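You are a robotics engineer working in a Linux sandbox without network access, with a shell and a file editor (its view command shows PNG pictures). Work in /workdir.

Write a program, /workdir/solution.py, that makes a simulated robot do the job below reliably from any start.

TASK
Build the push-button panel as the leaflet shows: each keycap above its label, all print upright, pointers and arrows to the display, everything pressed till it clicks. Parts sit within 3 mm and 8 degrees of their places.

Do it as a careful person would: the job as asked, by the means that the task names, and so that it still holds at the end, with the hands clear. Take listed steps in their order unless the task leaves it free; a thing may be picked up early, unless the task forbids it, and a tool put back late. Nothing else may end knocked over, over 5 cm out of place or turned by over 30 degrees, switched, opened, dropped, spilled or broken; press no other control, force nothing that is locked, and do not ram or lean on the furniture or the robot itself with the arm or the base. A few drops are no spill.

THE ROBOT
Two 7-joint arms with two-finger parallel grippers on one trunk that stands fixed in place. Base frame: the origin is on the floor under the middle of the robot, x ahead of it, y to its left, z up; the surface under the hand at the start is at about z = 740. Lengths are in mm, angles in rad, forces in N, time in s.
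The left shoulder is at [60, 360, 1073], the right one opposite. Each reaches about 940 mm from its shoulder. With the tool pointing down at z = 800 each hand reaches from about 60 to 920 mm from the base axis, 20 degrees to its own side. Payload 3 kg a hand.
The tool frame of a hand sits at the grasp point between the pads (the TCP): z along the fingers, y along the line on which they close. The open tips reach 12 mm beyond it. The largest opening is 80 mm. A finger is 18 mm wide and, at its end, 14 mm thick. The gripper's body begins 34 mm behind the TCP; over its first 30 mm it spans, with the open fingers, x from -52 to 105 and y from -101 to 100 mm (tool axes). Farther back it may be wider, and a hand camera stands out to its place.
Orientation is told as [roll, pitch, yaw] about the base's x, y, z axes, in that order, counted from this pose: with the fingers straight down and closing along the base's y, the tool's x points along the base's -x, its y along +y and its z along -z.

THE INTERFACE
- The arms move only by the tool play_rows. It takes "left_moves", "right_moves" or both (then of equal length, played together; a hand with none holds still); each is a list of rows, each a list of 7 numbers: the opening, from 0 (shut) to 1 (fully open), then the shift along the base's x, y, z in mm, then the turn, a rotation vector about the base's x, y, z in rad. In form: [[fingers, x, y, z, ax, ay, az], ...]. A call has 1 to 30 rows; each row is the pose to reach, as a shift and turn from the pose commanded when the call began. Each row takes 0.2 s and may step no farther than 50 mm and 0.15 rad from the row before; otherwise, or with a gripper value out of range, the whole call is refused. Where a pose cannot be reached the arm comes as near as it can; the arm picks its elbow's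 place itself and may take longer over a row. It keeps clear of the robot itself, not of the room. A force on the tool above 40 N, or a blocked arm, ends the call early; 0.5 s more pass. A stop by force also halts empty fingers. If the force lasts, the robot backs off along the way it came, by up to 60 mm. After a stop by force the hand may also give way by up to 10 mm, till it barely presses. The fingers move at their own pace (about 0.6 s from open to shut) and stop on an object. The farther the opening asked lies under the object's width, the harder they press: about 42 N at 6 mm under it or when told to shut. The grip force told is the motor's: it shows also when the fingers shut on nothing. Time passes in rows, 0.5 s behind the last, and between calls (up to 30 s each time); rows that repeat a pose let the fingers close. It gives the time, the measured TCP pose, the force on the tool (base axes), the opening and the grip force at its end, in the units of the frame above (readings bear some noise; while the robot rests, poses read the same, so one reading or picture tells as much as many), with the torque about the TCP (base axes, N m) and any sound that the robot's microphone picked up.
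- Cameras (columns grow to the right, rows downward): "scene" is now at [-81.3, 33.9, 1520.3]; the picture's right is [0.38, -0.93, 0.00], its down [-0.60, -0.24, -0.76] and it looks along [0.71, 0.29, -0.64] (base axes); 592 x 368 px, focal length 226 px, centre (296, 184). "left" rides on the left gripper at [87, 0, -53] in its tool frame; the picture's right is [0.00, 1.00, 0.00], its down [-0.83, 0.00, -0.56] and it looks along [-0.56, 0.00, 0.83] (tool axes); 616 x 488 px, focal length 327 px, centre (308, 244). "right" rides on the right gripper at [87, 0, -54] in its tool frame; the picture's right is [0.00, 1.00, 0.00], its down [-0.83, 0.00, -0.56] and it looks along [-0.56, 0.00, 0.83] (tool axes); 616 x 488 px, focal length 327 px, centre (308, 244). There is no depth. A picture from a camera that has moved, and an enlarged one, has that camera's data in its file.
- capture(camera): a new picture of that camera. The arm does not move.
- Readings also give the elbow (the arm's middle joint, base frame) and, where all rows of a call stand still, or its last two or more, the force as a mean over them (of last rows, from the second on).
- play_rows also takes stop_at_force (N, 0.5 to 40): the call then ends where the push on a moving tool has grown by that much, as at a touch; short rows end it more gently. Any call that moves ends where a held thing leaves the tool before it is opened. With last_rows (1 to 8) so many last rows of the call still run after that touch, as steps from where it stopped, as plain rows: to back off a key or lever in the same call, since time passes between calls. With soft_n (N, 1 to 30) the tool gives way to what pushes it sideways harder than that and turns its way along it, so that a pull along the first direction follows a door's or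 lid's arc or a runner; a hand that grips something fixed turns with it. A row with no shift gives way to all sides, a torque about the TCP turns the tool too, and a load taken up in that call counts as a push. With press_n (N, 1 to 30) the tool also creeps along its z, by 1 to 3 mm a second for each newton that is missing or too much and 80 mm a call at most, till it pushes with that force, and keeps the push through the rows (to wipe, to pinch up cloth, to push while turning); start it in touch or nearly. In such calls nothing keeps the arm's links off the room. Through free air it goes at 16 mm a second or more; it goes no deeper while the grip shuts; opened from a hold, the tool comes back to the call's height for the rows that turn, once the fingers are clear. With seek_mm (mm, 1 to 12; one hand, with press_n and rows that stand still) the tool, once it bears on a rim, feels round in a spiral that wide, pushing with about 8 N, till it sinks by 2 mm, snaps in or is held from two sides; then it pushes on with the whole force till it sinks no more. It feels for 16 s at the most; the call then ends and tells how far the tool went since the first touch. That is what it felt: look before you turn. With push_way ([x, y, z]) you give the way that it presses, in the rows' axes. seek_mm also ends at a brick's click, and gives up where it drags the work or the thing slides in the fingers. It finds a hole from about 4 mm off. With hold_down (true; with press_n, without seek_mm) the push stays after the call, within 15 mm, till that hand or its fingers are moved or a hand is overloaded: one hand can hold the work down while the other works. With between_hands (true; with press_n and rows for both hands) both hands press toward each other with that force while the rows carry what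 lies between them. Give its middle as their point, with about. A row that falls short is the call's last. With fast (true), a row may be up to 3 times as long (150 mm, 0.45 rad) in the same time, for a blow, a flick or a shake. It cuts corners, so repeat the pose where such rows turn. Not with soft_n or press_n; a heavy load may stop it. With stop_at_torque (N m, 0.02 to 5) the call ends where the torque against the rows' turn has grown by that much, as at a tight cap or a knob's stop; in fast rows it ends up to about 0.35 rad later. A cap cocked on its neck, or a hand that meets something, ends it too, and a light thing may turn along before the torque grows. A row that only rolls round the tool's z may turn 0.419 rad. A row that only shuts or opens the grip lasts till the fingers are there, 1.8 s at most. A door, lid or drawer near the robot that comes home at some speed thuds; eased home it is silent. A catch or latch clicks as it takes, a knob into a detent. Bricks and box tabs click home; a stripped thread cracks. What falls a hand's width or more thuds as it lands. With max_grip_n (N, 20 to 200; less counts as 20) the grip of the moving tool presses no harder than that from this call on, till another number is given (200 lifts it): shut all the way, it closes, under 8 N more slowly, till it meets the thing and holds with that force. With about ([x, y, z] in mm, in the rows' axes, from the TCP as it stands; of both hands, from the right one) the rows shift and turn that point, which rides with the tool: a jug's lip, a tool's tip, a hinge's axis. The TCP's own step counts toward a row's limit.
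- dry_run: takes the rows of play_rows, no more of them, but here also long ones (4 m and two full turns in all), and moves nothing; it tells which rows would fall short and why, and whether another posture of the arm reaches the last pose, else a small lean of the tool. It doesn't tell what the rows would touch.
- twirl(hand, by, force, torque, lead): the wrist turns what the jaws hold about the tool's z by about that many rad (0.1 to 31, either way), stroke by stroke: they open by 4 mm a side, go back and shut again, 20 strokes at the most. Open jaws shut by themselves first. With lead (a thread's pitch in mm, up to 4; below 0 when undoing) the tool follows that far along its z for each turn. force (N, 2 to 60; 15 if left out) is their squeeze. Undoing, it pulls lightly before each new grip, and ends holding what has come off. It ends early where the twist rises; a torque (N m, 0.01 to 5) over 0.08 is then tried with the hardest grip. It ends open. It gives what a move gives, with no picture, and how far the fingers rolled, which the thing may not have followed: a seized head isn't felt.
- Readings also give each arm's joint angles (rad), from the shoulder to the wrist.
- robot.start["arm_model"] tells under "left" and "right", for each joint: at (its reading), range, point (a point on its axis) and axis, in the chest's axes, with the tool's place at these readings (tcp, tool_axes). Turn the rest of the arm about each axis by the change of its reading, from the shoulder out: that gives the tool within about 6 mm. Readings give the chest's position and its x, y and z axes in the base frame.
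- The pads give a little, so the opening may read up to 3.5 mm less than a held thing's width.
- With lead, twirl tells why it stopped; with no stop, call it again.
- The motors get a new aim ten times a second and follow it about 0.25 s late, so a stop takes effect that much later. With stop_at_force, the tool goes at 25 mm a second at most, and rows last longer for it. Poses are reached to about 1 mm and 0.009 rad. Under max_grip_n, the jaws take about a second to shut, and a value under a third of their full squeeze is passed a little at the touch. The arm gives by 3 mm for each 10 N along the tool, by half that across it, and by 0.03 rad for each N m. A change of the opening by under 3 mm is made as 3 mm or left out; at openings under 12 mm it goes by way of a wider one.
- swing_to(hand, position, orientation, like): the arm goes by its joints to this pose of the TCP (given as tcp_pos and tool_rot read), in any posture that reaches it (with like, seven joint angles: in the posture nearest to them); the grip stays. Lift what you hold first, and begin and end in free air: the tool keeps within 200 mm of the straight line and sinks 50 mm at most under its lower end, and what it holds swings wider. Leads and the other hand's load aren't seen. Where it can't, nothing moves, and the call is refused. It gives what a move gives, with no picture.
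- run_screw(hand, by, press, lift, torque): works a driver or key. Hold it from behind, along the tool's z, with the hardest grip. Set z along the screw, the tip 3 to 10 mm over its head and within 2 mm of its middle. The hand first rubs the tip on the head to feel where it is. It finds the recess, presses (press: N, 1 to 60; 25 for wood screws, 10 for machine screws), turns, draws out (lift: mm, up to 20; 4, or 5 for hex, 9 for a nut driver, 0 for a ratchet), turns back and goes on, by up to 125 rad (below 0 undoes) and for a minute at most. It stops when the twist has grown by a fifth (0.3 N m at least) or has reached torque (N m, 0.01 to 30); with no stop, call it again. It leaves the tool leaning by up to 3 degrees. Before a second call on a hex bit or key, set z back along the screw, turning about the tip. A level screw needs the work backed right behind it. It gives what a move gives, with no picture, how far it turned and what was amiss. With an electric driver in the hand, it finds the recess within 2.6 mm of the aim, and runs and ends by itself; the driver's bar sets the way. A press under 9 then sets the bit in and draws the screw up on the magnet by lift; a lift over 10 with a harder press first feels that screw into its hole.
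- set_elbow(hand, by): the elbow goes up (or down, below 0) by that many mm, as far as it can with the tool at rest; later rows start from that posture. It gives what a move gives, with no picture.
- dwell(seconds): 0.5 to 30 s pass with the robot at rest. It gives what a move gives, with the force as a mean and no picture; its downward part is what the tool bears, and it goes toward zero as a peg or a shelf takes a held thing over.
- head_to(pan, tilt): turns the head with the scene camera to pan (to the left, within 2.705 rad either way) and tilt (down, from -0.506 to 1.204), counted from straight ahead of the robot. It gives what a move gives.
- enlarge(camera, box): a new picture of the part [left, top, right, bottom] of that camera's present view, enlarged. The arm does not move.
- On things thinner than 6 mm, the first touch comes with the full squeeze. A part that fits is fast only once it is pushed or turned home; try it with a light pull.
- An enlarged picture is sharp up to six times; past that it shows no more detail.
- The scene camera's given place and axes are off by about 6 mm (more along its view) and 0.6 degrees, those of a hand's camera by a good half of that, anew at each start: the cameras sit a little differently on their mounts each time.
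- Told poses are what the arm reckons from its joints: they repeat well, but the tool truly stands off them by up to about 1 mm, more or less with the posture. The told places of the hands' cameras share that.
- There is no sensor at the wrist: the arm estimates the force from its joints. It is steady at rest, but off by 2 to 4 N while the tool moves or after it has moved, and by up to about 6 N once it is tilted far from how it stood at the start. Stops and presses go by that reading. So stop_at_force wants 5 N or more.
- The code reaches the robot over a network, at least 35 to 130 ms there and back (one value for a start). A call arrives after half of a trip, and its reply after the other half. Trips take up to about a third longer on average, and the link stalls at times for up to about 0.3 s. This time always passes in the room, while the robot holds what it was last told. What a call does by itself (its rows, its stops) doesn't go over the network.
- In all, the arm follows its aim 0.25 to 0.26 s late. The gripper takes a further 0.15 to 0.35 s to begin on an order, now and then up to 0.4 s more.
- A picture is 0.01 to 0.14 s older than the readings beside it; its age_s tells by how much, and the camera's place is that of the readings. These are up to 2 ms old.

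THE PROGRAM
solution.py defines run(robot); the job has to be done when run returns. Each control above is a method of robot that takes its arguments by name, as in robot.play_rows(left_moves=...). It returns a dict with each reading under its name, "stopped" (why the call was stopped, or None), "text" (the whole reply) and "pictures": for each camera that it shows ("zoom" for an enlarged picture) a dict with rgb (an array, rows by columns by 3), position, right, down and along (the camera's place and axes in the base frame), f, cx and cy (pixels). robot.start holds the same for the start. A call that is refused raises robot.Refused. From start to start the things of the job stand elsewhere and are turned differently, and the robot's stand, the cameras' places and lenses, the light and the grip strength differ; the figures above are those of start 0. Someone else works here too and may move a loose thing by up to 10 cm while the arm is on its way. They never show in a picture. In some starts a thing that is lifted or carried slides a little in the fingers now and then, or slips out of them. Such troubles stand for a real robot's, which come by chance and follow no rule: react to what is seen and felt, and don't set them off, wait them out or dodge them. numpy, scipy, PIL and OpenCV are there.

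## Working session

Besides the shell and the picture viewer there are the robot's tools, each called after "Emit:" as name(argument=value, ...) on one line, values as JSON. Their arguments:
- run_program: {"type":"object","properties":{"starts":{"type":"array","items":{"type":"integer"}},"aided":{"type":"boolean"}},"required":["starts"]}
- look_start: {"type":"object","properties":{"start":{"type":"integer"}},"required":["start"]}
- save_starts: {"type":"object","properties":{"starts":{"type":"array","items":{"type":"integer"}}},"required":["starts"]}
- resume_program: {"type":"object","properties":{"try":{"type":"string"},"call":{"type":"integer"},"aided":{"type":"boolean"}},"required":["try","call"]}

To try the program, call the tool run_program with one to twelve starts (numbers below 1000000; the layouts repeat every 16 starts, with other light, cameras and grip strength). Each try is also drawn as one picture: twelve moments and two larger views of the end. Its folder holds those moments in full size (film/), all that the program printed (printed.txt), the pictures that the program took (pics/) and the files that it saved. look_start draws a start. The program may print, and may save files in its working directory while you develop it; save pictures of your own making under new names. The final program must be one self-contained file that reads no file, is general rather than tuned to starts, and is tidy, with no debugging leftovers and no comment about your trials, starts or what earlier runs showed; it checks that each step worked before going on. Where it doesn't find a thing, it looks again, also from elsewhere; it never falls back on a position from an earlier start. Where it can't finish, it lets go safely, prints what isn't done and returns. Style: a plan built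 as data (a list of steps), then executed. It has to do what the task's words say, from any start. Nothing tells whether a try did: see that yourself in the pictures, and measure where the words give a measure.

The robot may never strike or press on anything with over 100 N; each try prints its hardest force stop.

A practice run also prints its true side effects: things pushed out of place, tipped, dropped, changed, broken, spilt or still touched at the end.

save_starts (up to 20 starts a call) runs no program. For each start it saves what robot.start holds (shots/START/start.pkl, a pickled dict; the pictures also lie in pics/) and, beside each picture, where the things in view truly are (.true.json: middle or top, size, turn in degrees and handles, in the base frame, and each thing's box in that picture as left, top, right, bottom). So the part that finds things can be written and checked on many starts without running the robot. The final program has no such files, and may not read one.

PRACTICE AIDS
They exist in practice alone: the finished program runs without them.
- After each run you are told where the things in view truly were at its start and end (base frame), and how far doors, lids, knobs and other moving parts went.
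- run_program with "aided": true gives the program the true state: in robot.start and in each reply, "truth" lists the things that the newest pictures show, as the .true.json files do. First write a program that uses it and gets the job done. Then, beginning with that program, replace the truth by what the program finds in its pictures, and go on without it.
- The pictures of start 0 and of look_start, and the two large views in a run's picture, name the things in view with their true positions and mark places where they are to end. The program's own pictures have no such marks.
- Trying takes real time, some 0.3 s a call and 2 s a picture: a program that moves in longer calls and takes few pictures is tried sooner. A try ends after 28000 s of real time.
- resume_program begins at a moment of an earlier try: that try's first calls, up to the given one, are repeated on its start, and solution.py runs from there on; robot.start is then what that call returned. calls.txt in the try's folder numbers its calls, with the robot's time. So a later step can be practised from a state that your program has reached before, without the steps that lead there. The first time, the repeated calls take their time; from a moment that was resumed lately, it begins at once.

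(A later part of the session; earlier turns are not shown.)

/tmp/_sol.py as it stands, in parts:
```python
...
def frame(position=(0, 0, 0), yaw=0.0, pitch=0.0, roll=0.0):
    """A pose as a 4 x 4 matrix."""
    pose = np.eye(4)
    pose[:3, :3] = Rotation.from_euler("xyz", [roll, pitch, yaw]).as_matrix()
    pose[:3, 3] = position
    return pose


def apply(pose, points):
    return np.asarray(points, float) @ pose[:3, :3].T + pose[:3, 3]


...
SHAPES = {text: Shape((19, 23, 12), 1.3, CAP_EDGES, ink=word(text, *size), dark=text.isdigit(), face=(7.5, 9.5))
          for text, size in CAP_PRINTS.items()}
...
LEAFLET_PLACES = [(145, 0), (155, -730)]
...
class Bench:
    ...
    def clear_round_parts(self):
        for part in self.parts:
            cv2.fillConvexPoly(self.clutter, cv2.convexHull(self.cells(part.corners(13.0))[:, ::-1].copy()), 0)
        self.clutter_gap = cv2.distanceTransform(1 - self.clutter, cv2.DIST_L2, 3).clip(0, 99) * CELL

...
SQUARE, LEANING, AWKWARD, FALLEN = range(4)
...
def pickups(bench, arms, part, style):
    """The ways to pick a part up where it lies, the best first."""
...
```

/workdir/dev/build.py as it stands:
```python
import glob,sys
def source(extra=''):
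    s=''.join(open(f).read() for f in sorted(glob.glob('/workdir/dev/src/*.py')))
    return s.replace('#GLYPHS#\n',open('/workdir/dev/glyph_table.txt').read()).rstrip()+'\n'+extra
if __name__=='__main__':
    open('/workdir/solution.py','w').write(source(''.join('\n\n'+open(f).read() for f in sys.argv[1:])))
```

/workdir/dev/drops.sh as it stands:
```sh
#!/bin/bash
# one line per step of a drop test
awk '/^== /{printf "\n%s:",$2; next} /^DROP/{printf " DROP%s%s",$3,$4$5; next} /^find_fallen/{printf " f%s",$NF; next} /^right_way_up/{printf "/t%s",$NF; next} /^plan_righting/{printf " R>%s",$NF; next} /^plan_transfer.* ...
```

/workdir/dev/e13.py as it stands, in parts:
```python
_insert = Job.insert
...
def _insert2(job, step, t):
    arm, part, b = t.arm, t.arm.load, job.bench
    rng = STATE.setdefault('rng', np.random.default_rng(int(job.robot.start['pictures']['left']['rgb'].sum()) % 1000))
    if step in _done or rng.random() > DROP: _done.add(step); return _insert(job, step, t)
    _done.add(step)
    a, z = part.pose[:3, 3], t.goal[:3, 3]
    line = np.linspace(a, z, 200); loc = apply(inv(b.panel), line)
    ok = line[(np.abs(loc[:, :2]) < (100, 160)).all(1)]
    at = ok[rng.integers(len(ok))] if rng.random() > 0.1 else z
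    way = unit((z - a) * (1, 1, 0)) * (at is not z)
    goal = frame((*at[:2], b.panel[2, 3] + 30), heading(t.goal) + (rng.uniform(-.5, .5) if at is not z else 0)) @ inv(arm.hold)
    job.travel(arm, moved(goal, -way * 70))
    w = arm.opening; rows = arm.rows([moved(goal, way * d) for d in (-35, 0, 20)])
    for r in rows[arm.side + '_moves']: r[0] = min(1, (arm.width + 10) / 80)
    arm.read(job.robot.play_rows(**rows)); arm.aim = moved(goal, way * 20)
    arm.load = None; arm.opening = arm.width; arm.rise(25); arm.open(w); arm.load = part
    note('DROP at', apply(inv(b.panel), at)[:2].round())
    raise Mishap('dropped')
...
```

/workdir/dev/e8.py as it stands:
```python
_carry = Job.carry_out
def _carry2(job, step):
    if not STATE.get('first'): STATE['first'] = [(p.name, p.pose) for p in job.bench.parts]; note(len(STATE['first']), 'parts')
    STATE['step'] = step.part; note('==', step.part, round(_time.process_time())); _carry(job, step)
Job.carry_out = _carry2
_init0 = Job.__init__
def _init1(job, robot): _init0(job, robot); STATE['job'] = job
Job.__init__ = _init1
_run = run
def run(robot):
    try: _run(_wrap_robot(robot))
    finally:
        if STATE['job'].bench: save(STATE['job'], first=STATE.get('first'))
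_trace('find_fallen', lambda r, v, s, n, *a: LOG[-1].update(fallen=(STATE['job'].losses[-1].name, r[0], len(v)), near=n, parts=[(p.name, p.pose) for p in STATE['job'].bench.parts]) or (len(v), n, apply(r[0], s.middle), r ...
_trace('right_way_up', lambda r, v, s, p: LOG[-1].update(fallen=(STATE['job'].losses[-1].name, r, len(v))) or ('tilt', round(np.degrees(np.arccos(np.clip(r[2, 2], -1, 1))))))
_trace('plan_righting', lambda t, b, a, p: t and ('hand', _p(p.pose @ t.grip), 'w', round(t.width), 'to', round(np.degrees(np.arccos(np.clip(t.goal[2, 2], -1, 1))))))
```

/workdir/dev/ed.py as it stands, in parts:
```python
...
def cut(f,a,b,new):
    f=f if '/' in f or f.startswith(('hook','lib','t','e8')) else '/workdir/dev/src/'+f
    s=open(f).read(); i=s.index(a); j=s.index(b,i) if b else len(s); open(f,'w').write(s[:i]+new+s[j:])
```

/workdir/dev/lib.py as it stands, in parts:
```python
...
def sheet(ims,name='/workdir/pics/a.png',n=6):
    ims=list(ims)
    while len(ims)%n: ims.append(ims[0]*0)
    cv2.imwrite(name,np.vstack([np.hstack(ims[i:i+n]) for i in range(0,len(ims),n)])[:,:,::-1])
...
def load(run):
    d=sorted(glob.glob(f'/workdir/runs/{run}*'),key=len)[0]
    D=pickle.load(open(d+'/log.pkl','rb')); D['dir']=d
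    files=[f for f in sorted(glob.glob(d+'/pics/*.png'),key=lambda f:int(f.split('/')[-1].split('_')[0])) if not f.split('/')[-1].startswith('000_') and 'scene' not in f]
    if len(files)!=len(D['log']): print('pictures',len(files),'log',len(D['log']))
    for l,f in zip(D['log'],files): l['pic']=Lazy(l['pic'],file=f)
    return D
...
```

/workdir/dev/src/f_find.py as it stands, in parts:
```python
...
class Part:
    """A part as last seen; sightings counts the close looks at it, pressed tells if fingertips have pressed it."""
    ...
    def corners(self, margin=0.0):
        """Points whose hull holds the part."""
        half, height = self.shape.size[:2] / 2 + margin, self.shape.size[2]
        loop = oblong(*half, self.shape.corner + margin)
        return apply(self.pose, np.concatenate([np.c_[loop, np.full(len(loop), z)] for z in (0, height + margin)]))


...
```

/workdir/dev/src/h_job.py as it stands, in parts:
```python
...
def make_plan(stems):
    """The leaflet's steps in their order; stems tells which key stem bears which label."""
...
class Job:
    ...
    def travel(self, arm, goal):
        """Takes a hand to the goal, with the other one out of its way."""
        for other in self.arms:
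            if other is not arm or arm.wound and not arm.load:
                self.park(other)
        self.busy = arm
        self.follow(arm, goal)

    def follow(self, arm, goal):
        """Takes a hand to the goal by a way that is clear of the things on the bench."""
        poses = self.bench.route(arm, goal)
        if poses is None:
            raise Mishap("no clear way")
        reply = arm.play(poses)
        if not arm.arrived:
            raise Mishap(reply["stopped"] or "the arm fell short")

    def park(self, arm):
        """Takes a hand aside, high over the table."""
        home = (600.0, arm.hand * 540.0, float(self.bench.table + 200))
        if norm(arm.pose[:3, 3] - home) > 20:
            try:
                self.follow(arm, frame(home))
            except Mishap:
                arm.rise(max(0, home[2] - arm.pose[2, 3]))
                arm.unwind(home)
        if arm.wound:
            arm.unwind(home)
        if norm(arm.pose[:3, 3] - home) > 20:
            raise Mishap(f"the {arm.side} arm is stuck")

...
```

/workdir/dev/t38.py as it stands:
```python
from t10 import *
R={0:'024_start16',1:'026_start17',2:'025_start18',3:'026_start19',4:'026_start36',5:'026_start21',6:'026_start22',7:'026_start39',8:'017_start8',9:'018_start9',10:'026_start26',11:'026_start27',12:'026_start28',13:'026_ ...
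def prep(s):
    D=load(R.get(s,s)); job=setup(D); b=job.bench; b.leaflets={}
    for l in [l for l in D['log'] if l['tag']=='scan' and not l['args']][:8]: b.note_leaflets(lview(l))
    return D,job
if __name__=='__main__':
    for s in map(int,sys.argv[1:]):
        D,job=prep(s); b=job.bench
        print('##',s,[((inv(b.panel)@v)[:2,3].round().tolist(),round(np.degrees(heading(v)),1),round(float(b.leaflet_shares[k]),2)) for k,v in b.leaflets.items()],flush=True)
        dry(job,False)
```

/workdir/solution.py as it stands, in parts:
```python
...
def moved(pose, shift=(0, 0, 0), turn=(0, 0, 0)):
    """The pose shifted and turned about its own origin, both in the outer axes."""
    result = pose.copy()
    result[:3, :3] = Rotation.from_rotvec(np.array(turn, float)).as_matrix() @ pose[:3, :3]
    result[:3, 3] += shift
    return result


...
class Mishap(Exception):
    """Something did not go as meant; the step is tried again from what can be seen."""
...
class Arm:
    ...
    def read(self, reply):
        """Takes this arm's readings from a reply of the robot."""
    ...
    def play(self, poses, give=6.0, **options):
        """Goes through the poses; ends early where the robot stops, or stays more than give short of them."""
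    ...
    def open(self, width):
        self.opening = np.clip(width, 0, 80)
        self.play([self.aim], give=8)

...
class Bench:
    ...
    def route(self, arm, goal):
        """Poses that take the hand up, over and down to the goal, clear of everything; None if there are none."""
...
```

View /workdir/pics/ends.png

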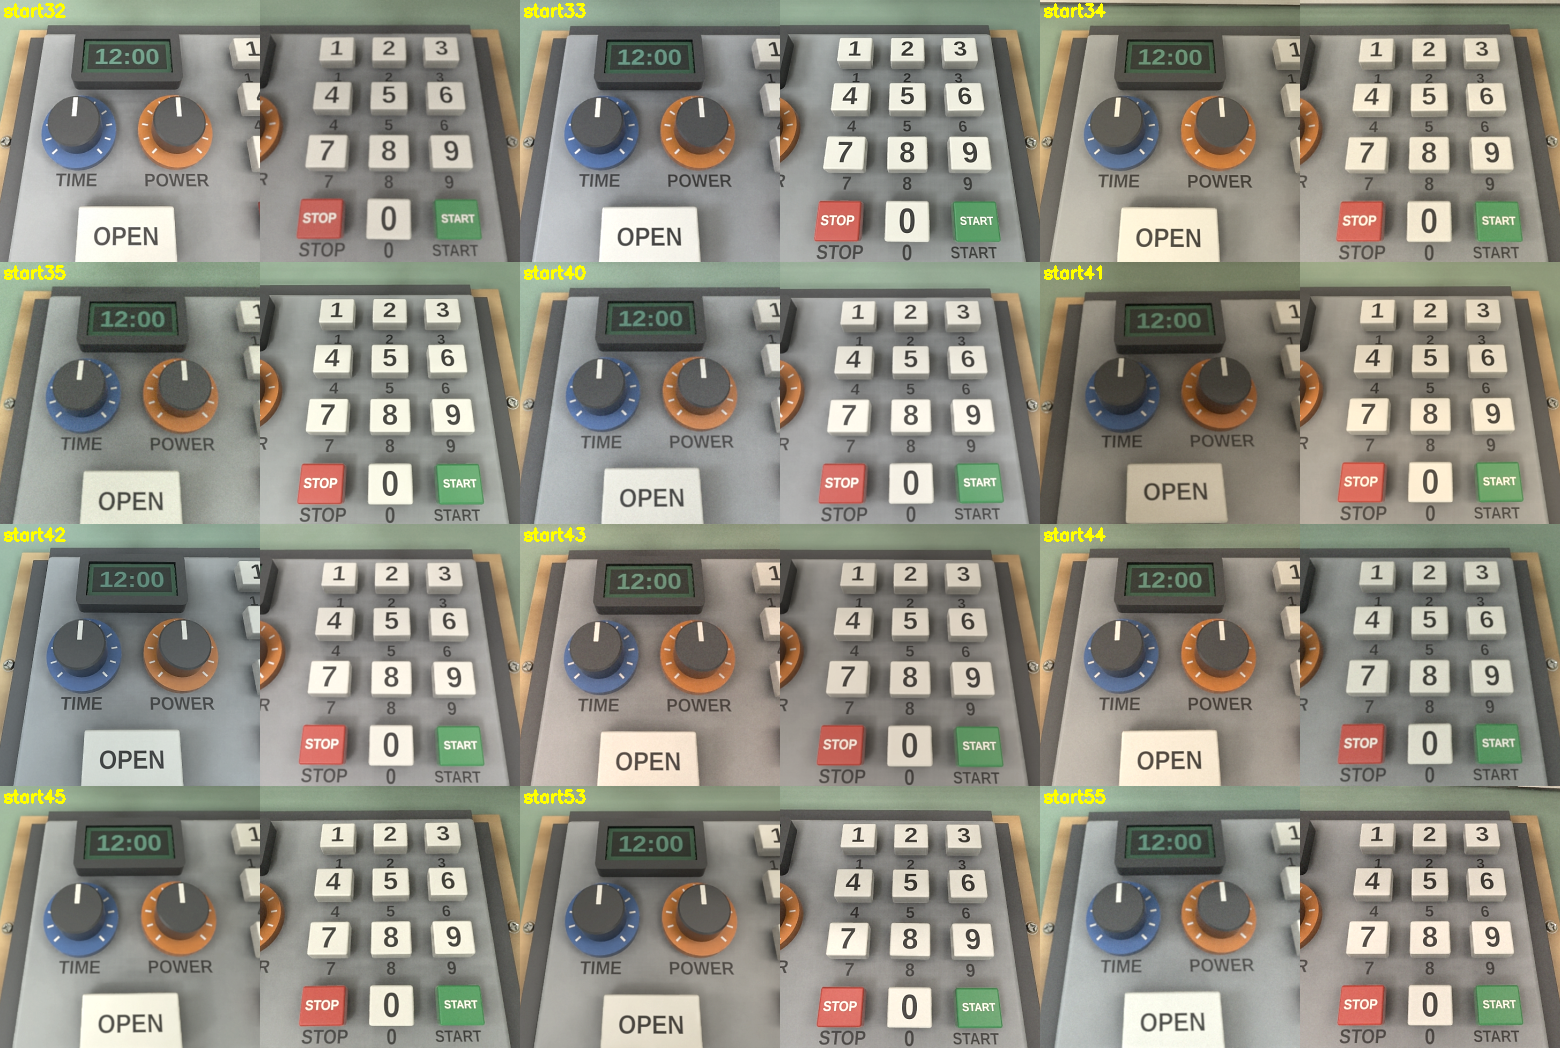

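```bash
cd /workdir/runs; for r in 031_start33 031_start55; do echo "# $r"; grep -B3 -A2 "follow Mishap('the arm fell" $r/notes.txt | cut -c1-230; done; for r in 031_start32 031_start33 031_start41; do echo "# $r"; grep -B6 "pick Mishap('the fingers" $r/notes.txt | grep -v "open<\|rise<" | cut -c1-170; done; echo '# 42'; grep "^fit_camera" 031_start42/notes.txt | cut -c1-150; awk '/^== 5/{p=1} /^== 6/{p=0} p' 031_start42/notes.txt | cut -c1-170 | head -16
```

```text
# 031_start33
seat_here [-0.8  -0.65  0.04] [ 0.3 -0.3  0.4]
inspect [ 0.3 -0.1] silent
    255.6 l follow<g           [671.62  57.8  931.25] err [-0.68  2.04 -6.11] [-2.  7.  4.] F [-0.1  1.2  2.1] w 79.8 [ 0.2  0.6  0.3  1.6 -0.2  1.   0.6]  
  ! follow Mishap('the arm fell short')
== knob 36
plan_transfer knob [576.83 161.33 739.89] [   0.     0.  -178.3] ('left', '[ 0.   0.  13.6] [0. 0. 0.]', 12, 6, np.float64(6.5), True)
# 031_start55
seat_here [0.07 0.39 0.08] [0.9 0.1 0.3]
inspect [ 0.4 -0. ] silent
    273.4 l follow<g           [624.48  11.44 932.19] err [ 1.36  5.45 -3.88] [ 4.  2. 10.] F [-0.5 -0.7  2.9] w 80.0 [ 0.4  0.5  0.1  1.7 -0.1  0.9  0.6]  
  ! follow Mishap('the arm fell short')
== knob 35
plan_transfer knob [739.67 192.84 740.06] [  0.   -0.  -26.5] ('left', '[ 0.   0.  13.6] [  0.   0. -45.]', 12, 6, np.float64(6.0), True)
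# 031_start32
    506.5 r follow<g           [511.1    6.64 781.71] err [ 0.75 -0.15  0.04] [-2. -0.  1.] F [-0.7 -0.5  1.5] w 31.6 [ 0.5  0.6  0.2  2.1 -0.2  0.5 -0.9]  
sight 6 [510.75   7.   740.76] [0.  0.  8.7]
    507.5 r move<pick          [510.24   7.16 770.03] err [-0.16 -0.71  0.5 ] [-2. -0.  3.] F [0.1 0.  2. ] w 31.6   
    508.9 r move<lower         [510.14   7.16 764.43] err [-0.26 -0.7   9.9 ] [-2. -0.  3.] F [ 0.  -0.4  2.9] w 31.6   stopped in row 4 (right hand): changed by as much 
  ! pick Mishap('the fingers did not get round the 6')
# 031_start33
    262.6 l follow<g           [577.22 161.   782.75] err [ 0.38 -0.33  1.27] [-2.  2. -1.] F [ 0.3 -0.8  3.5] w 41.8 [-0.4  0.7  0.7  2.1 -0.8  0.6 -2.2]  
sight knob [577.76 161.33 740.35] [  -0.     0.  -177.9]
    263.6 l move<pick          [577.51 160.31 778.09] err [-0.27 -0.55  1.46] [-2. -0.  3.] F [-0.3  0.4  1.9] w 41.8   
    265.8 l move<lower         [577.41 160.51 756.69] err [-0.37 -0.35  1.06] [-2.  2.  1.] F [-0.5 -2.1  3.8] w 41.8   
  ! pick Mishap('the fingers did not get round the knob')
# 031_start41
    633.3 r follow<g           [841.72 -82.14 785.13] err [-0.17 -0.46  0.47] [ 2.  4. -2.] F [ 0.2  1.9 -1.5] w 31.3 [-0.   1.2  0.5  1.1 -0.8  0.5 -2.8]  
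sight 9 [841.48 -81.33 740.67] [ -0.    0.  111.6]
    634.3 r move<pick          [841.56 -81.37 771.81] err [-0.39 -0.48  0.03] [ 3.  2. -0.] F [ 0.6  2.  -0.6] w 31.3   
    636.2 r move<lower         [841.56 -81.27 762.91] err [-0.39 -0.38  6.13] [3. 4. 0.] F [ 0.4  1.9 -0.9] w 31.3   stopped in row 6 (right hand): changed by as much as 
  ! pick Mishap('the fingers did not get round the 9')
# 42
fit_camera 7 [ 3.34 -2.98 -2.02] [714.55 -45.72 759.67] 0.2 0.15
fit_camera 8 [ 3.39 -3.05 -2.22] [714.51 -45.71 759.87] -1.5 0.17
fit_camera 7 [ 4.24  3.82 -4.73] [714.38 -44.83 760.93] 15.1 0.23
fit_camera 8 [ 4.43  3.88 -4.71] [714.41 -44.85 761.  ] 14.6 0.26
== 5 59
plan_transfer 5 [ 715.75 -328.27  739.87] [  0.    0.  159.3] ('right', '[ 0.   0.  13.6] [  0.   0. -90.]', 12, 2.4, np.float64(11.2), True)
    474.7 r follow<g           [ 715.35 -328.05  781.18] err [-0.41  0.22 -0.29] [3. 2. 4.] F [-1.6 -0.4  2.6] w 31.4 [-0.1  0.8  0.2  1.7 -0.2  0.7 -1.1]  
sight 5 [ 713.2  -326.62  740.36] [ -0.    0.  159.9]
pick False False
plan_transfer 5 [ 713.2  -326.62  740.36] [ -0.    0.  159.9] ('right', '[ 0.   0.  13.6] [  0.   0. -90.]', 12, 2.4, np.float64(11.2), True)
    476.5 r follow<g           [ 712.61 -326.25  781.73] err [-0.59  0.36 -0.24] [3. 3. 1.] F [-0.9  0.3  2.8] w 31.4 [-0.1  0.8  0.2  1.7 -0.2  0.7 -1.1]  
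sight 5 [ 713.05 -326.45  740.32] [ -0.    0.  159.9]
    477.4 r move<pick          [ 713.04 -326.82  768.99] err [-0.56  0.21 -0.24] [3. 3. 1.] F [-0.5  0.9  4.1] w 31.4   
    479.1 r move<lower         [ 713.45 -326.32  754.09] err [-0.16  0.7  -0.14] [3. 3. 3.] F [-0.7 -0.4  2.8] w 31.4   
    480.3 r open<pick          [ 713.45 -326.42  754.09] err [-0.16  0.6  -0.14] [3. 3. 1.] F [-0.8 -0.4  2.8] w 18.5   
pick True [ -0.19  -0.02 -13.77] [ 0.1  0.2 89.9]
    485.8 r follow<g           [ 735.11 -105.54  802.69] err [-0.28  1.36 -0.95] [2. 2. 5.] F [-1.1  0.5  2.4] w 18.5 [ 0.6  0.9 -0.3  1.4  0.3  0.9  1.7]  
check_hold [ -0.13   0.68 -13.84] [ 0.8  0.5 90.8]
    486.6 r move<insert        [ 734.55 -107.31  792.03] err [-0.86 -0.16 -0.43] [-2.  1. -2.] F [-0.8  1.7  3.3] w 18.5   
seat_here [-1.3  0.4 -0. ] [-0.2  0.7  0.1]
```

```bash
cd /workdir/runs; echo '# 53'; awk '/^== 8/{p=1} /^== 9/{p=0} p' 031_start53/notes.txt | cut -c1-165 | grep -v "open<\|rise<" | head -26;  echo '# 33'; grep -B8 -A4 "check_hold Mishap" 031_start33/notes.txt | cut -c1-165 | head -16
```

```text
# 53
== 8 56
plan_transfer 8 [ 423.53 -104.92  739.81] [ -0.    0.  171.3] ('left', '[ 0.    0.   15.72] [ 0.  17.2 90. ]', 12, 2.4, np.float64(14.1), True)
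    625.3 r follow<g           [ 599.97 -540.92  940.  ] err [-0.03 -0.92  0.19] [ 7. -5.  0.] F [1.1 0.6 0.7] w 79.9 [-0.   0.2 -0.3  2.1  0.1  0.8 -0.4]  
    629.5 l follow<g           [ 422.48 -105.72  784.11] err [-1.05 -0.8   0.58] [ 3. -4. -2.] F [1.8 1.2 1.1] w 30.9 [ 0.6  0.7  0.4  1.8 -0.6  0.9 -0.4]  
sight 8 [ 423.75 -105.48  740.48] [  0.    0.  171.3]
    630.5 l move<pick          [ 423.64 -105.46  771.18] err [-0.55 -0.44  0.26] [ 1. -4. -1.] F [3.1 0.7 1.9] w 30.9   
    632.4 l move<lower         [ 423.74 -104.76  756.08] err [-0.45  0.26  0.16] [ 3. -4. -1.] F [2.3 0.4 2.4] w 30.9   
pick True [  5.34  -0.02 -14.67] [ 17.4  -0.2 -90. ]
    640.2 l follow<g           [650.54  43.64 805.58] err [-0.64 -0.19  0.18] [-1.  5. -6.] F [-1.1  2.3  1. ] w 18.1 [0.5 0.7 0.  1.8 0.5 0.6 1.6]  
check_hold [  5.25   0.17 -14.54] [ 17.2   0.1 -90.7]
    641.1 l move<insert        [651.35  44.27 792.94] err [-0.15  0.1  -0.04] [-4. -2. -4.] F [-1.5  2.6  1.4] w 18.1   
seat_here [-0.05 -0.9   0.04] [-0.7 -0.9  0.7]
check_hold [  5.31   0.14 -14.62] [ 16.9  -0.  -90.7]
  ! attempt Mishap('the 8 does not go on')
    643.2 l follow<g           [514.56   5.   776.14] err [-0.54 -0.63  0.67] [-1.  3. -5.] F [-1.   2.   0.6] w 18.1 [0.5 0.6 0.1 2.2 0.7 0.3 1.6]  
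check_hold [  5.33   0.14 -14.68] [ 16.8  -0.  -90.7]
    646.2 l move<lower         [515.83   5.41 754.79] err [ 0.32 -0.47  1.13] [-4.  3. -5.] F [-1.1  2.4  3.7] w 18.1   
    647.0 l ease<lay_down      [515.33   5.41 754.79] err [ 0.23 -0.09 -0.41] [-0. -0. -2.] F [1.  2.3 1.6] w 18.1   
plan_transfer 8 [515.13   6.09 739.81] [ 0.   0.  -1.1] ('right', '[ 0.   0.  13.6] [ 0.  0. 90.]', 12, 2.4, np.float64(10.6), True)
    653.2 l follow<g           [599.83 539.91 939.29] err [-0.17 -0.09 -0.51] [-0. -2. -5.] F [2.1 0.9 1.4] w 29.1 [-0.1  0.2 -0.2  2.1  0.1  0.8 -0.4]  
    656.9 r follow<g           [515.44   5.69 781.8 ] err [ 0.32 -0.4   0.39] [ 3. -2. -0.] F [ 0.5 -2.6  0. ] w 31.4 [ 0.5  0.6  0.2  2.1 -0.2  0.5 -0.8]  
  ! sight Mishap('the 8 is no longer there')
  ! pick Mishap('the 8 is no longer there')
  ! attempt Mishap('the 8 is no longer there')
    661.4 r follow<g           [ 600.33 -539.49  939.88] err [0.33 0.51 0.07] [ 5. -1. -2.] F [ 0.5 -0.7  0.6] w 31.4 [ 0.   0.2 -0.3  2.1  0.1  0.8 -0.4]  
    665.4 l follow<g           [462.03   3.01 945.99] err [ 0.67  0.26 -0.93] [ 2. -3.  0.] F [0.7 0.8 0.2] w 29.1 [ 0.4  0.1  0.3  2.2 -0.1  0.8  0.8]  
# 33
plan_transfer OPEN [896.34 401.18 739.89] [  0.    0.  154.4] ('left', '[ 0.    0.   16.32] [  0.  -25.8 180. ]', 12, 10, np.float64(12.5), False)
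    361.9 l follow<g           [896.24 403.9  823.5 ] err [-0.1   2.72  0.15] [4. 9. 1.] F [-2.   0.5  0.4] w 61.9 [-0.3  1.1  0.3  1.1 -0.   0.6 -0.6]  
sight OPEN [896.45 401.14 739.99] [ -0.    0.  154.1]
    363.2 l move<pick          [896.86 400.12 776.14] err [ 0.36 -0.03  0.39] [4. 2. 4.] F [-1.3 -0.5  1.2] w 61.9   
    365.3 l move<lower         [897.06 400.42 756.34] err [0.56 0.27 0.59] [4. 2. 4.] F [-1.8 -1.5  3.3] w 61.9   
    366.6 l open<pick          [896.86 400.22 755.84] err [0.36 0.07 0.09] [4. 2. 4.] F [-2.2 -1.3  3.6] w 49.4   
pick True [ -7.55  -0.02 -13.95] [  0.3 -25.6 179.7]
    370.8 l follow<g           [491.26   5.52 776.64] err [ 0.31 -0.27  0.91] [-1.  3.  6.] F [-0.9  0.2  0.7] w 49.4 [ 0.5  0.6  0.2  2.4  0.2 -0.3 -0.3]  
  ! check_hold Mishap('the OPEN sits badly in the fingers')
    374.3 l move<lower         [490.89   6.02 755.66] err [-0.22  1.15  2.32] [1. 5. 4.] F [-0.5 -1.4  3.6] w 49.4   stopped in row 12 (left hand): changed by as muc
    375.1 l ease<lay_down      [490.89   6.02 755.66] err [-0.21  0.62 -0.44] [0. 0. 0.] F [-0.5 -1.3  3.8] w 49.4   
    376.3 l open<let_go        [490.99   6.02 755.66] err [-0.11  0.62 -0.44] [0. 0. 0.] F [-0.5 -1.4  3.7] w 60.4   
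    377.4 l rise<let_go        [490.59   6.32 783.46] err [-0.51  0.92 -0.64] [0. 0. 2.] F [ 0.2 -0.7  0.8] w 60.4   
```

```bash
cd /workdir/dev; cat > t46.py <<'E'
from lib import *
ims=[]
for run,step,tags,n in (('031_start32','6',('sight',),2),('031_start53','8',('sight',),3),('031_start41','9',('sight',),3)):
    D=load(run); L=D['log']
    for l in [l for l in L if l['step']==step and l['tag'] in tags][:n]:
        im=cv2.resize(np.ascontiguousarray(l['pic']['rgb'][::-1,::-1]),(330,262)); cv2.putText(im,run[4:]+' '+step,(3,16),0,.5,(255,255,0),1); ims.append(im)
sheet(ims,n=4)
E
python t46.py; cd ../runs; awk '/^== 8/{p=1} /^== 9/{p=0} p' 031_start53/notes.txt | grep "^plan\|^sight" | cut -c1-110; awk '/^== 6/{p=1} /^== 7/{p=0} p' 031_start32/notes.txt | grep "^plan\|^sight" | cut -c1-150; awk '/^== 9/{p=1} /^== STOP/{p=0} p' 031_start41/notes.txt | grep "^plan\|^sight" | cut -c1-150
```

```text
plan_transfer 8 [ 423.53 -104.92  739.81] [ -0.    0.  171.3] ('left', '[ 0.    0.   15.72] [ 0.  17.2 90. ]',
sight 8 [ 423.75 -105.48  740.48] [  0.    0.  171.3]
plan_transfer 8 [515.13   6.09 739.81] [ 0.   0.  -1.1] ('right', '[ 0.   0.  13.6] [ 0.  0. 90.]', 12, 2.4, n
plan_transfer 8 [533.85  61.89 739.81] [-0.   0.  -3.1] ('left', '[ 0.   0.  13.6] [  0.   0. -90.]', 12, 2.4,
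sight 8 [533.58  62.97 740.51] [-0.   0.  -2.9]
plan_transfer 6 [510.35   6.8  740.07] [-0.   0.   8.8] ('right', '[ 0.   0.  13.6] [ 0.  0. 90.]', 12, 2.4, np.float64(10.5), True)
sight 6 [510.75   7.   740.76] [0.  0.  8.7]
plan_transfer 6 [510.67   6.72 740.07] [-0.   0.   8.8] ('left', '[ 0.   0.  13.6] [0. 0. 0.]', 12, 10, np.float64(5.1), False)
sight 6 [510.6    6.74 740.72] [-0. -0.  9.]
plan_transfer 6 [465.19  30.06 740.07] [ 0.   0.  -0.3] ('left', '[ 0.   0.  13.6] [  0.   0. -90.]', 12, 2.4, np.float64(10.6), True)
sight 6 [464.28  28.95 740.63] [-0.   0.  -0.4]
plan_transfer 9 [841.9  -81.69 740.35] [ -0.    0.  111.7] ('right', '[ 0.    0.   16.32] [ 0.  25.8 90. ]', 12, 10, np.float64(17.0), False)
sight 9 [841.48 -81.33 740.67] [ -0.    0.  111.6]
plan_transfer 9 [849.03 -51.65 740.35] [ -0.    0.  114.5] ('right', '[ 0.    0.   16.32] [ -0.   25.8 100. ]', 5, 10, np.float64(21.0), False)
sight 9 [849.04 -51.66 740.45] [ -0.    0.  114.5]
plan_transfer 9 [514.66   4.72 740.35] [ 0.   0.  89.7] ('right', '[ 0.   0.  13.6] [ 0.  0. 90.]', 12, 2.4, np.float64(10.8), True)
sight 9 [515.02   4.58 741.03] [ 0.   0.  92.1]
```

View /workdir/pics/a.png

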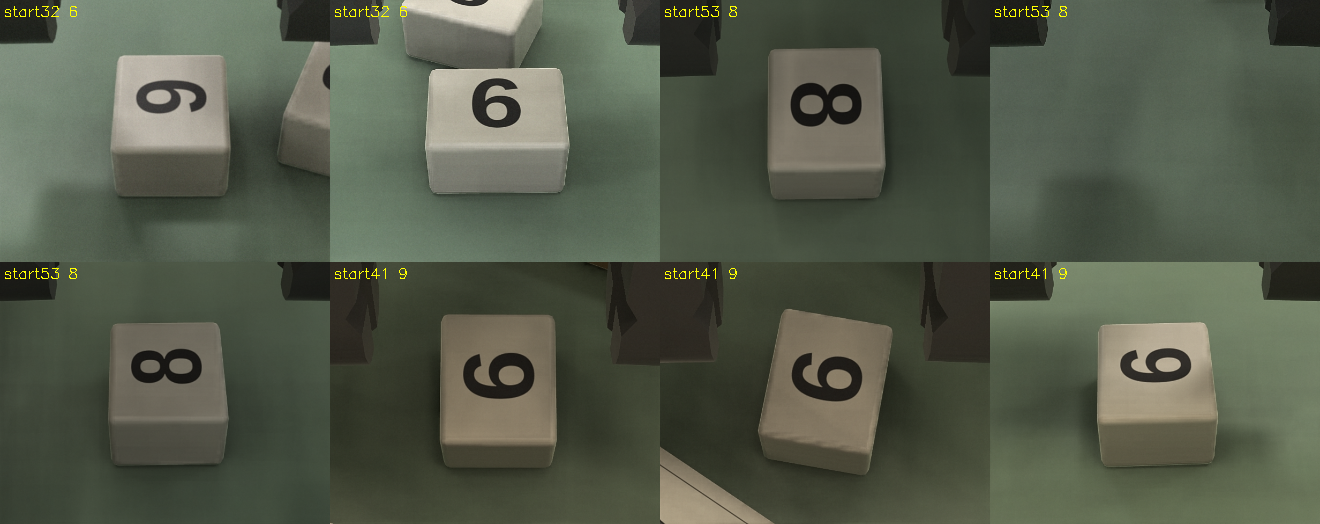

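```bash
cd /workdir/dev; cat > t47.py <<'E'
from t38 import *
s=int(sys.argv[1]); D,job=prep(s); b=job.bench; b.clutter[:]=0; b.parts=[]; b.clear_round_parts()
leaf=b.leaflets[LEAFLET_PLACES[0]]; print('leaf',leaf[:3,3],'panel',b.panel[:3,3])
steps={st.part:st for st in make_plan(job.stems)}
for name,y in (('9',-180),('9',0),('blue ring',190),('spring',0),('knob',0),('OPEN',190)):
    row=[]
    for gap in (1,4,8,14):
        r=''
        for yaw in (0,.5,1,1.57) if not SHAPES[name].round else (0,):
            p=Part(name,leaf@frame((0,y,0),yaw)); ext=apply(inv(leaf),p.corners())[:,0].max()
            p.pose=leaf@frame((-ext-gap,y,0),yaw); p.pose[2,3]=b.table; b.parts=[p]
            o=pickups(b,job.arms,p,LEANING) or pickups(b,job.arms,p,AWKWARD)
            r+=f'{o[0].cost:3.0f}' if o else '  -'
        row.append(f'gap{gap}:'+r)
    print(name,y,' | '.join(row),flush=True)
E
python t47.py 9 > /tmp/a.txt & python t47.py 0 > /tmp/b.txt; wait; cat /tmp/a.txt /tmp/b.txt
```

```text
leaf [874.02 -95.3  739.91] panel [715.29 -94.57 759.91]
9 -180 gap1: 15 15 15  9 | gap4:  7 14 14  5 | gap8:  5 13 16  5 | gap14:  5  6  8  5
9 0 gap1: 19 19 18 11 | gap4: 10 17 17  9 | gap8:  9 16 21  9 | gap14:  8  8  9  7
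blue ring 190 gap1:  8 | gap4:  8 | gap8:  8 | gap14:  7
spring 0 gap1:  - | gap4: 19 | gap8:  9 | gap14:  9
knob 0 gap1:  9 | gap4:  9 | gap8:  8 | gap14:  8
OPEN 190 gap1: 10 16  8  8 | gap4:  9 27  7  8 | gap8:  9 11  6  7 | gap14:  9  9  6  6
leaf [825.34 110.84 739.8 ] panel [664.63 105.15 759.8 ]
9 -180 gap1: 15 16 16  9 | gap4:  8 14 14  6 | gap8:  5 24 20  5 | gap14:  5  6  8  5
9 0 gap1: 19 15 15  8 | gap4:  7 14 14  5 | gap8:  5 13 13  5 | gap14:  5  8  8  5
blue ring 190 gap1:  6 | gap4:  5 | gap8:  4 | gap14:  4
spring 0 gap1:  - | gap4: 19 | gap8:  6 | gap14:  5
knob 0 gap1:  6 | gap4:  5 | gap8:  5 | gap14:  3
OPEN 190 gap1:  7 14  5  5 | gap4:  6 27  4  3 | gap8:  6  9  3  3 | gap14:  4  6  3  3
```

```bash
cd /workdir/dev; python - <<'E'
from ed import *
cut('h_job.py','''        poses = self.bench.route(arm, goal)
''','''    def park''','''        for _ in range(2):
            poses = self.bench.route(arm, goal)
            if poses is None:
                raise Mishap("no clear way")
            stopped = arm.play(poses)["stopped"]
            if stopped:
                raise Mishap(stopped)
            if arm.arrived:
                return
        raise Mishap("the arm fell short")

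''')
s=open('e13.py').read()
s=s.replace("    job.travel(arm, moved(goal, -way * 70))\n","    try: job.travel(arm, moved(goal, -way * 70))\n    except Mishap: return _insert(job, step, t)\n")
open('e13.py','w').write(s)
E
python build.py hook.py e8.py e13.py && python -c "
exec(open('/workdir/solution.py').read())"; python lint.py | head -3
```

```text
unused ['run']
no docstring ['camera_pose', 'run', 'errors']
1748 lines; long [] trailing []
```

Emit:
run_program(starts=[38,46,47,49])

```text
start 38: the program crashed; ended at 259 s after 272 calls; force stops 0; side effects: none; picture: runs/032_start38/film.png
truly, at the start (base frame, mm): time dial ring middle [537.0, 64.0, 744.0], turned 31.0 degrees; power dial ring middle [843.0, 290.0, 744.0], turned -72.0 degrees; button spring middle [814.0, 183.0, 746.0], turned 78.0 degrees; seven keycap middle [498.0, -232.0, 746.0], turned 132.0 degrees; start keycap middle [736.0, -295.0, 746.0], turned -149.0 degrees; two keycap middle [620.0, -336.0, 746.0], turned -8.0 degrees; four keycap middle [546.0, -347.0, 746.0], turned -60.0 degrees; nine keycap middle [498.0, -360.0, 746.0], turned 128.0 degrees; zero keycap middle [438.0, -184.0, 746.0], turned -82.0 degrees; stop keycap middle [787.0, -334.0, 746.0], turned -63.0 degrees; one keycap middle [643.0, -234.0, 746.0], turned 56.0 degrees; six keycap middle [543.0, -73.0, 746.0], turned -165.0 degrees; three keycap middle [817.0, -191.0, 746.0], turned -159.0 degrees; eight keycap middle [797.0, -284.0, 746.0], turned 170.0 degrees; five keycap middle [492.0, -24.0, 746.0], turned -2.0 degrees; pointer knob middle [611.0, 370.0, 749.0], turned 155.0 degrees
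truly, at the end (base frame, mm): time dial ring middle [537.0, 64.0, 744.0], turned 31.0 degrees; power dial ring middle [843.0, 290.0, 744.0], turned -72.0 degrees; button spring middle [814.0, 183.0, 746.0], turned 78.0 degrees; seven keycap middle [498.0, -232.0, 746.0], turned 132.0 degrees; start keycap middle [736.0, -295.0, 746.0], turned -149.0 degrees; two keycap middle [620.0, -336.0, 746.0], turned -8.0 degrees; four keycap middle [546.0, -347.0, 746.0], turned -60.0 degrees; nine keycap middle [498.0, -360.0, 746.0], turned 128.0 degrees; zero keycap middle [438.0, -184.0, 746.0], turned -82.0 degrees; stop keycap middle [787.0, -334.0, 746.0], turned -63.0 degrees; three keycap middle [817.0, -191.0, 746.0], turned -159.0 degrees; eight keycap middle [797.0, -284.0, 746.0], turned 170.0 degrees; pointer knob middle [611.0, 370.0, 749.0], turned 155.0 degrees; pointer knob middle [467.0, 196.0, 749.0], turned -19.0 degrees; clock display middle [766.0, 67.0, 766.0], turned -90.0 degrees; display bezel middle [770.0, 147.0, 761.0], turned -105.0 degrees
Stopped: 1.00125 is not a number from 0 to 1.
Traceback (most recent call last):
  File "solution.py", line 1828, in run
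    try: _run(_wrap_robot(robot))
         ~~~~^^^^^^^^^^^^^^^^^^^^
  File "solution.py", line 1745, in run
    job.finish()
    ~~~~~~~~~~^^
  File "solution.py", line 1731, in finish
    self.park(arm)
    ~~~~~~~~~^^^^^
  File "solution.py", line 1287, in park
    self.follow(arm, frame(home))
    ~~~~~~~~~~~^^^^^^^^^^^^^^^^^^
  File "solution.py", line 1772, in g
    try: r = f(*a, **k)
             ~^^^^^^^^^
  File "solution.py", line 1275, in follow
    stopped = arm.play(poses)["stopped"]
              ~~~~~~~~^^^^^^^
  File "solution.py", line 1795, in _play2
    try: r = _play(arm, poses, *a, **k)
             ~~~~~^^^^^^^^^^^^^^^^^^^^^
  File "solution.py", line 617, in play
    reply = self.robot.play_rows(**self.rows(batch), **options)
  File "solution.py", line 1790, in play_rows
    r = f(**k); STATE['reply'] = r; return r
Refused: 1.00125 is not a number from 0 to 1

start 46: the program ran to its end; ended at 2816 s after 1548 calls; force stops 0; side effects: none; picture: runs/032_start46/film.png
truly, at the start (base frame, mm): time dial ring middle [505.0, 149.0, 744.0], turned -96.0 degrees; power dial ring middle [680.0, 295.0, 744.0], turned 115.0 degrees; button spring middle [439.0, 284.0, 746.0], turned 101.0 degrees; seven keycap middle [721.0, -87.0, 746.0], turned -59.0 degrees; start keycap middle [594.0, -89.0, 746.0], turned -149.0 degrees; two keycap middle [484.0, -137.0, 746.0], turned 105.0 degrees; four keycap middle [767.0, -279.0, 746.0], turned -12.0 degrees; nine keycap middle [585.0, -132.0, 746.0], turned -160.0 degrees; zero keycap middle [704.0, -227.0, 746.0], turned -40.0 degrees; stop keycap middle [644.0, -158.0, 746.0], turned 174.0 degrees; one keycap middle [533.0, 30.0, 746.0], turned -150.0 degrees; six keycap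 middle [826.0, -185.0, 746.0], turned -23.0 degrees; three keycap middle [586.0, -174.0, 746.0], turned -24.0 degrees; eight keycap middle [604.0, -229.0, 746.0], turned 143.0 degrees; five keycap middle [695.0, -145.0, 746.0], turned -111.0 degrees; pointer knob middle [451.0, 217.0, 749.0], turned -141.0 degrees
truly, at the end (base frame, mm): time dial ring middle [667.0, 196.0, 764.0], turned -90.0 degrees; power dial ring middle [667.0, 136.0, 764.0], turned -90.0 degrees; seven keycap middle [652.0, 80.0, 769.0], turned -90.0 degrees; start keycap middle [617.0, 8.0, 769.0], turned -90.0 degrees; two keycap middle [722.0, 44.0, 769.0], turned -90.0 degrees; four keycap middle [687.0, 80.0, 769.0], turned -90.0 degrees; nine keycap middle [652.0, 8.0, 769.0], turned -90.0 degrees; zero keycap middle [617.0, 44.0, 769.0], turned -90.0 degrees; stop keycap middle [617.0, 80.0, 769.0], turned -90.0 degrees; one keycap middle [722.0, 80.0, 769.0], turned -89.0 degrees; six keycap middle [687.0, 8.0, 769.0], turned -90.0 degrees; three keycap middle [722.0, 8.0, 769.0], turned -90.0 degrees; eight keycap middle [652.0, 44.0, 769.0], turned -90.0 degrees; five keycap middle [687.0, 44.0, 769.0], turned -90.0 degrees; pointer knob middle [666.0, 196.0, 778.0], turned -90.0 degrees; pointer knob middle [666.0, 136.0, 778.0], turned -90.0 degrees
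The panel is built.

start 47: the program ran to its end; ended at 1673 s after 1015 calls; force stops 0; side effects: none; picture: runs/032_start47/film.png
truly, at the start (base frame, mm): time dial ring middle [389.0, 270.0, 744.0], turned 50.0 degrees; power dial ring middle [487.0, 246.0, 744.0], turned 95.0 degrees; button spring middle [548.0, 192.0, 746.0], turned 31.0 degrees; seven keycap middle [482.0, 33.0, 746.0], turned -110.0 degrees; start keycap middle [721.0, -191.0, 746.0], turned -30.0 degrees; two keycap middle [674.0, -235.0, 746.0], turned -59.0 degrees; four keycap middle [509.0, 103.0, 746.0], turned 56.0 degrees; nine keycap middle [407.0, -14.0, 746.0], turned -55.0 degrees; zero keycap middle [775.0, -291.0, 746.0], turned -150.0 degrees; stop keycap middle [459.0, 184.0, 746.0], turned -31.0 degrees; one keycap middle [714.0, -85.0, 746.0], turned 95.0 degrees; six keycap middle [618.0, -132.0, 746.0], turned -74.0 degrees; three keycap middle [541.0, -15.0, 746.0], turned -165.0 degrees; eight keycap middle [767.0, -99.0, 746.0], turned 54.0 degrees; five keycap middle [485.0, -131.0, 746.0], turned 63.0 degrees; pointer knob middle [588.0, 348.0, 749.0], turned 81.0 degrees
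truly, at the end (base frame, mm): time dial ring middle [666.0, 196.0, 764.0], turned -90.0 degrees; power dial ring middle [666.0, 136.0, 764.0], turned -90.0 degrees; button spring middle [513.0, 235.0, 746.0], turned 81.0 degrees; seven keycap middle [482.0, 33.0, 746.0], turned -110.0 degrees; start keycap middle [721.0, -191.0, 746.0], turned -30.0 degrees; two keycap middle [674.0, -235.0, 746.0], turned -59.0 degrees; four keycap middle [509.0, 103.0, 746.0], turned 56.0 degrees; nine keycap middle [398.0, -10.0, 746.0], turned -58.0 degrees; zero keycap middle [775.0, -291.0, 746.0], turned -150.0 degrees; stop keycap middle [459.0, 184.0, 746.0], turned -31.0 degrees; one keycap middle [714.0, -85.0, 746.0], turned 95.0 degrees; six keycap middle [618.0, -132.0, 746.0], turned -74.0 degrees; three keycap middle [541.0, -15.0, 746.0], turned -165.0 degrees; eight keycap middle [767.0, -99.0, 746.0], turned 54.0 degrees; five keycap middle [485.0, -131.0, 746.0], turned 63.0 degrees; pointer knob middle [666.0, 196.0, 778.0], turned -90.0 degrees
Stopped: test ends.
Not done: knob, spring, OPEN, 1, 2, 3, 4, 5, 6, 7, 8, 9, STOP, 0, START.

start 49: the program ran to its end; ended at 2337 s after 1313 calls; force stops 0; side effects: none; picture: runs/032_start49/film.png
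truly, at the start (base frame, mm): time dial ring middle [816.0, 348.0, 744.0], turned 43.0 degrees; power dial ring middle [717.0, 282.0, 744.0], turned -147.0 degrees; button spring middle [809.0, 252.0, 746.0], turned 64.0 degrees; seven keycap middle [584.0, -198.0, 746.0], turned 158.0 degrees; start keycap middle [766.0, -187.0, 746.0], turned -136.0 degrees; two keycap middle [686.0, -169.0, 746.0], turned 175.0 degrees; four keycap middle [535.0, 93.0, 746.0], turned 67.0 degrees; nine keycap middle [559.0, -5.0, 746.0], turned 16.0 degrees; zero keycap middle [832.0, 119.0, 746.0], turned -158.0 degrees; stop keycap middle [433.0, -34.0, 746.0], turned -167.0 degrees; one keycap middle [469.0, -265.0, 746.0], turned 148.0 degrees; six keycap middle [813.0, -144.0, 746.0], turned 90.0 degrees; three keycap middle [559.0, -123.0, 746.0], turned -155.0 degrees; eight keycap middle [875.0, -281.0, 746.0], turned 135.0 degrees; five keycap middle [578.0, -69.0, 746.0], turned -165.0 degrees; pointer knob middle [474.0, 66.0, 749.0], turned -19.0 degrees
truly, at the end (base frame, mm): time dial ring middle [716.0, 146.0, 764.0], turned -90.0 degrees; power dial ring middle [717.0, 86.0, 764.0], turned -90.0 degrees; seven keycap middle [694.0, -186.0, 749.0], turned 120.0 degrees; start keycap middle [766.0, -187.0, 746.0], turned -136.0 degrees; two keycap middle [772.0, -6.0, 769.0], turned -90.0 degrees; four keycap middle [736.0, 30.0, 769.0], turned -90.0 degrees; nine keycap middle [559.0, -5.0, 746.0], turned 16.0 degrees; zero keycap middle [832.0, 119.0, 746.0], turned -158.0 degrees; stop keycap middle [433.0, -34.0, 746.0], turned -167.0 degrees; one keycap middle [771.0, 30.0, 769.0], turned -90.0 degrees; six keycap middle [737.0, -42.0, 769.0], turned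 -89.0 degrees; three keycap middle [772.0, -42.0, 769.0], turned -90.0 degrees; eight keycap middle [875.0, -281.0, 746.0], turned 135.0 degrees; five keycap middle [737.0, -6.0, 769.0], turned -90.0 degrees; pointer knob middle [716.0, 86.0, 778.0], turned -90.0 degrees; pointer knob middle [716.0, 146.0, 778.0], turned -90.0 degrees
Stopped: no way to take the 7.
Not done: 7, 8, 9, STOP, 0, START.
```

```bash
cd /workdir/dev; tail -6 ../runs/032_start38/notes.txt | cut -c1-170; for s in 46 47 49; do echo "#### $s"; ./drops.sh 032_start$s 260; done
```

```text
    255.4 l move<lower         [765.08 341.74 754.79] err [-0.54  0.    0.28] [-4. -4. -1.] F [-0.5 -1.2  0.3] w 79.9   
    256.3 l open<pick          [765.08 341.74 754.89] err [-0.54  0.    0.38] [-4. -4. -1.] F [-0.2 -1.2  0. ] w 73.3   
pick True [  0.68   0.03 -13.73] [0.3 0.2 0.1]
    258.2 l follow<g           [765.88 189.44 805.59] err [-0.28 -0.53  0.48] [ 1.  3. -1.] F [ 1.3 -0.2 -1. ] w 73.0 [ 0.3  0.9 -0.   1.4  0.1  0.8 -0.1]  
  ! attempt Refused('1.00125 is not a number from 0 to 1')
  ! follow Refused('1.00125 is not a number from 0 to 1')
#### 46

display: pick DROP[-64.151.] pick [0.4-0.4]
bezel: pick DROP[8.87.] f0.75/t12 R>12 pick pick [0.10.3]CLICK
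blue: pick DROP[-19.85.] f0.79/t15 R>10 pick f0.92/t0 pick [0.8-0.4]
orange: pick DROP[6.86.] pick [0.2-0.1]
knob: pick DROP[44.148.] pick [0.80.5]CLICK
knob: pick DROP[34.130.] f0.71/t179 R>102 pick f0.73/t89 R>12 pick f0.67/t2 pick [0.70.7]CLICK
spring: pick DROP[-91.85.] pick pick [0.51.1]silent
OPEN: pick DROP[-48.119.] f0.93/t178 R>103 pick f0.93/t180 R>103 pick f0.93/t90 R>13 pick f0.91/t0 pick [0.60.4]CLICK
1: pick DROP[56.-25.] f0.83/t2 press [0.80.2]CLICK
2: pick DROP[31.-80.] f0.82/t8 R>8 pick pick [0.50.5]CLICK
3: pick DROP[55.-98.] f0.79/t180 R>103 pick f0.8/t90 R>13 pick f0.85/t0 pick [0.50.3]CLICK
4: pick DROP[37.-99.] f0.79/t180 R>111 pick f0.97/t90 R>21 pick f0.88/t1 pick !(the 4 has slipped out) pick [0.60.7]CLICK
5: pick DROP[22.-87.] f0.83/t176 R>111 pick f0.83/t90 R>13 pick f0.86/t1 pick [0.70.5]CLICK
6: pick pick DROP[-85.-98.] f0.7/t180 R>103 pick f0.82/t90 R>13 pick f0.92/t0 pick [0.70.6]CLICK
7: pick DROP[5.-71.] f0.92/t150 R>73 pick f0.92/t90 R>13 pick !(the 7 has slipped out) f0.96/t90 R>17 pick pick [0.60.7]CLICK
8: pick DROP[-14.-61.] f0.94/t90 R>21 pick f0.83/t0 pick [0.40.7]CLICK
9: pick DROP[-14.-97.] f0.96/t1 press [0.60.6]CLICK
STOP: pick DROP[-35.-147.] pick [0.20.1]CLICK
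0: pick DROP[-24.-139.] pick [0.30.3]CLICK
START: pick DROP[-64.-159.] f0.96/t180 R>103 pick f0.77/t90 R>13 pick f0.76/t2 pick pick [1.1-0.7]

#### 47

display: pick DROP[-72.48.] f0.87/t180 R>103 pick f0.83/t179 R>103 pick f0.81/t178 R>103 pick f0.78/t179 R>103 pick f0.46 f0.8/t179 R>102 pick f0.94/t179 R>103 pick f0.51 f0.92/t179 R>103 pick f0.48 f0.91/t180 R>103 pick f0.28 pick [1.10.1]CLICK
bezel: pick DROP[55.80.] f0.91/t16 R>8 pick pick [0.40.1]CLICK
blue: pick DROP[-21.97.] f0.94/t0 R>0 pick !(the blue ring is no longer there) f0.88/t0 pick [0.5-0.
orange: pick DROP[-13.39.] f0.9/t12 R>6 pick f0.81/t0 pick [0.50.1]silent
knob: pick DROP[1.125.] pick [1.20.9]CLICK
knob: pick DROP[-1.140.] f0.27 f0.29 f0.21 f0.32 f0.29 f0.31 f0.0 f0.0 f0.0 f0.0 f0.13 f0.0 !(the knob was not found) f0.26 f0.32 f0.27 f0.22 f0.44 f0.37 f0.32 f0.0 f0.0 f0.0 f0.0 f0.0 !(the knob was not found)

#### 49

display: pick DROP[-9.118.] f0.77/t17 R>8 pick pick [0.2-0.3]
bezel: pick DROP[47.142.] f0.82/t16 R>16 pick f0.7/t0 replan pick [0.30.3]CLICK
blue: pick DROP[31.151.] f0.83/t8 R>8 pick f0.86/t0 pick [0.3-0.2]
orange: pick DROP[2.101.] f0.92/t9 R>9 !(the fingers did not get round the orange ring) pick [0.40.]
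knob: pick DROP[1.91.] f0.85/t1 NOWAY !(no way to take the knob) press [0.60.2]CLICK
knob: pick DROP[-48.27.] f0.78/t178 R>101 pick f0.81/t91 R>13 pick f0.75/t1 pick [1.20.8]CLICK
spring: pick DROP[18.128.] pick [1.2-0.7]
OPEN: pick DROP[21.153.] f0.86/t90 R>30 pick f0.93/t1 pick [0.50.3]CLICK
1: pick DROP[-37.-115.] f0.96/t90 R>31 pick f0.96/t2 pick [0.50.7]CLICK
2: pick DROP[12.-145.] f0.87/t90 R>13 pick f0.9/t1 pick [0.60.4]CLICK
3: pick DROP[-61.-142.] f0.93/t179 R>102 pick f0.87/t89 R>12 pick f0.96/t0 pick [0.90.7]CLICK
4: pick DROP[-73.4.] pick [0.60.6]CLICK
5: pick DROP[-0.-69.] f0.93/t90 R>13 pick f0.78/t1 pick [0.30.3]CLICK
6: pick pick DROP[-15.-90.] f0.94/t1 R>1 pick pick [0.70.7]CLICK
7: pick DROP[-45.-84.] f0.41 f0.53/t67 NOWAY !(no way to take the 7) f0.52/t74 NOWAY !(no way to take the 7) f0.38 f0.53/t75 R>49 !(the fingers did not get round the 7) f0.46 f0.5 f0.57/t75 R>41 !(the fingers did not get round the 7) f0.48 f0.61/t76 R>26 !(the
```

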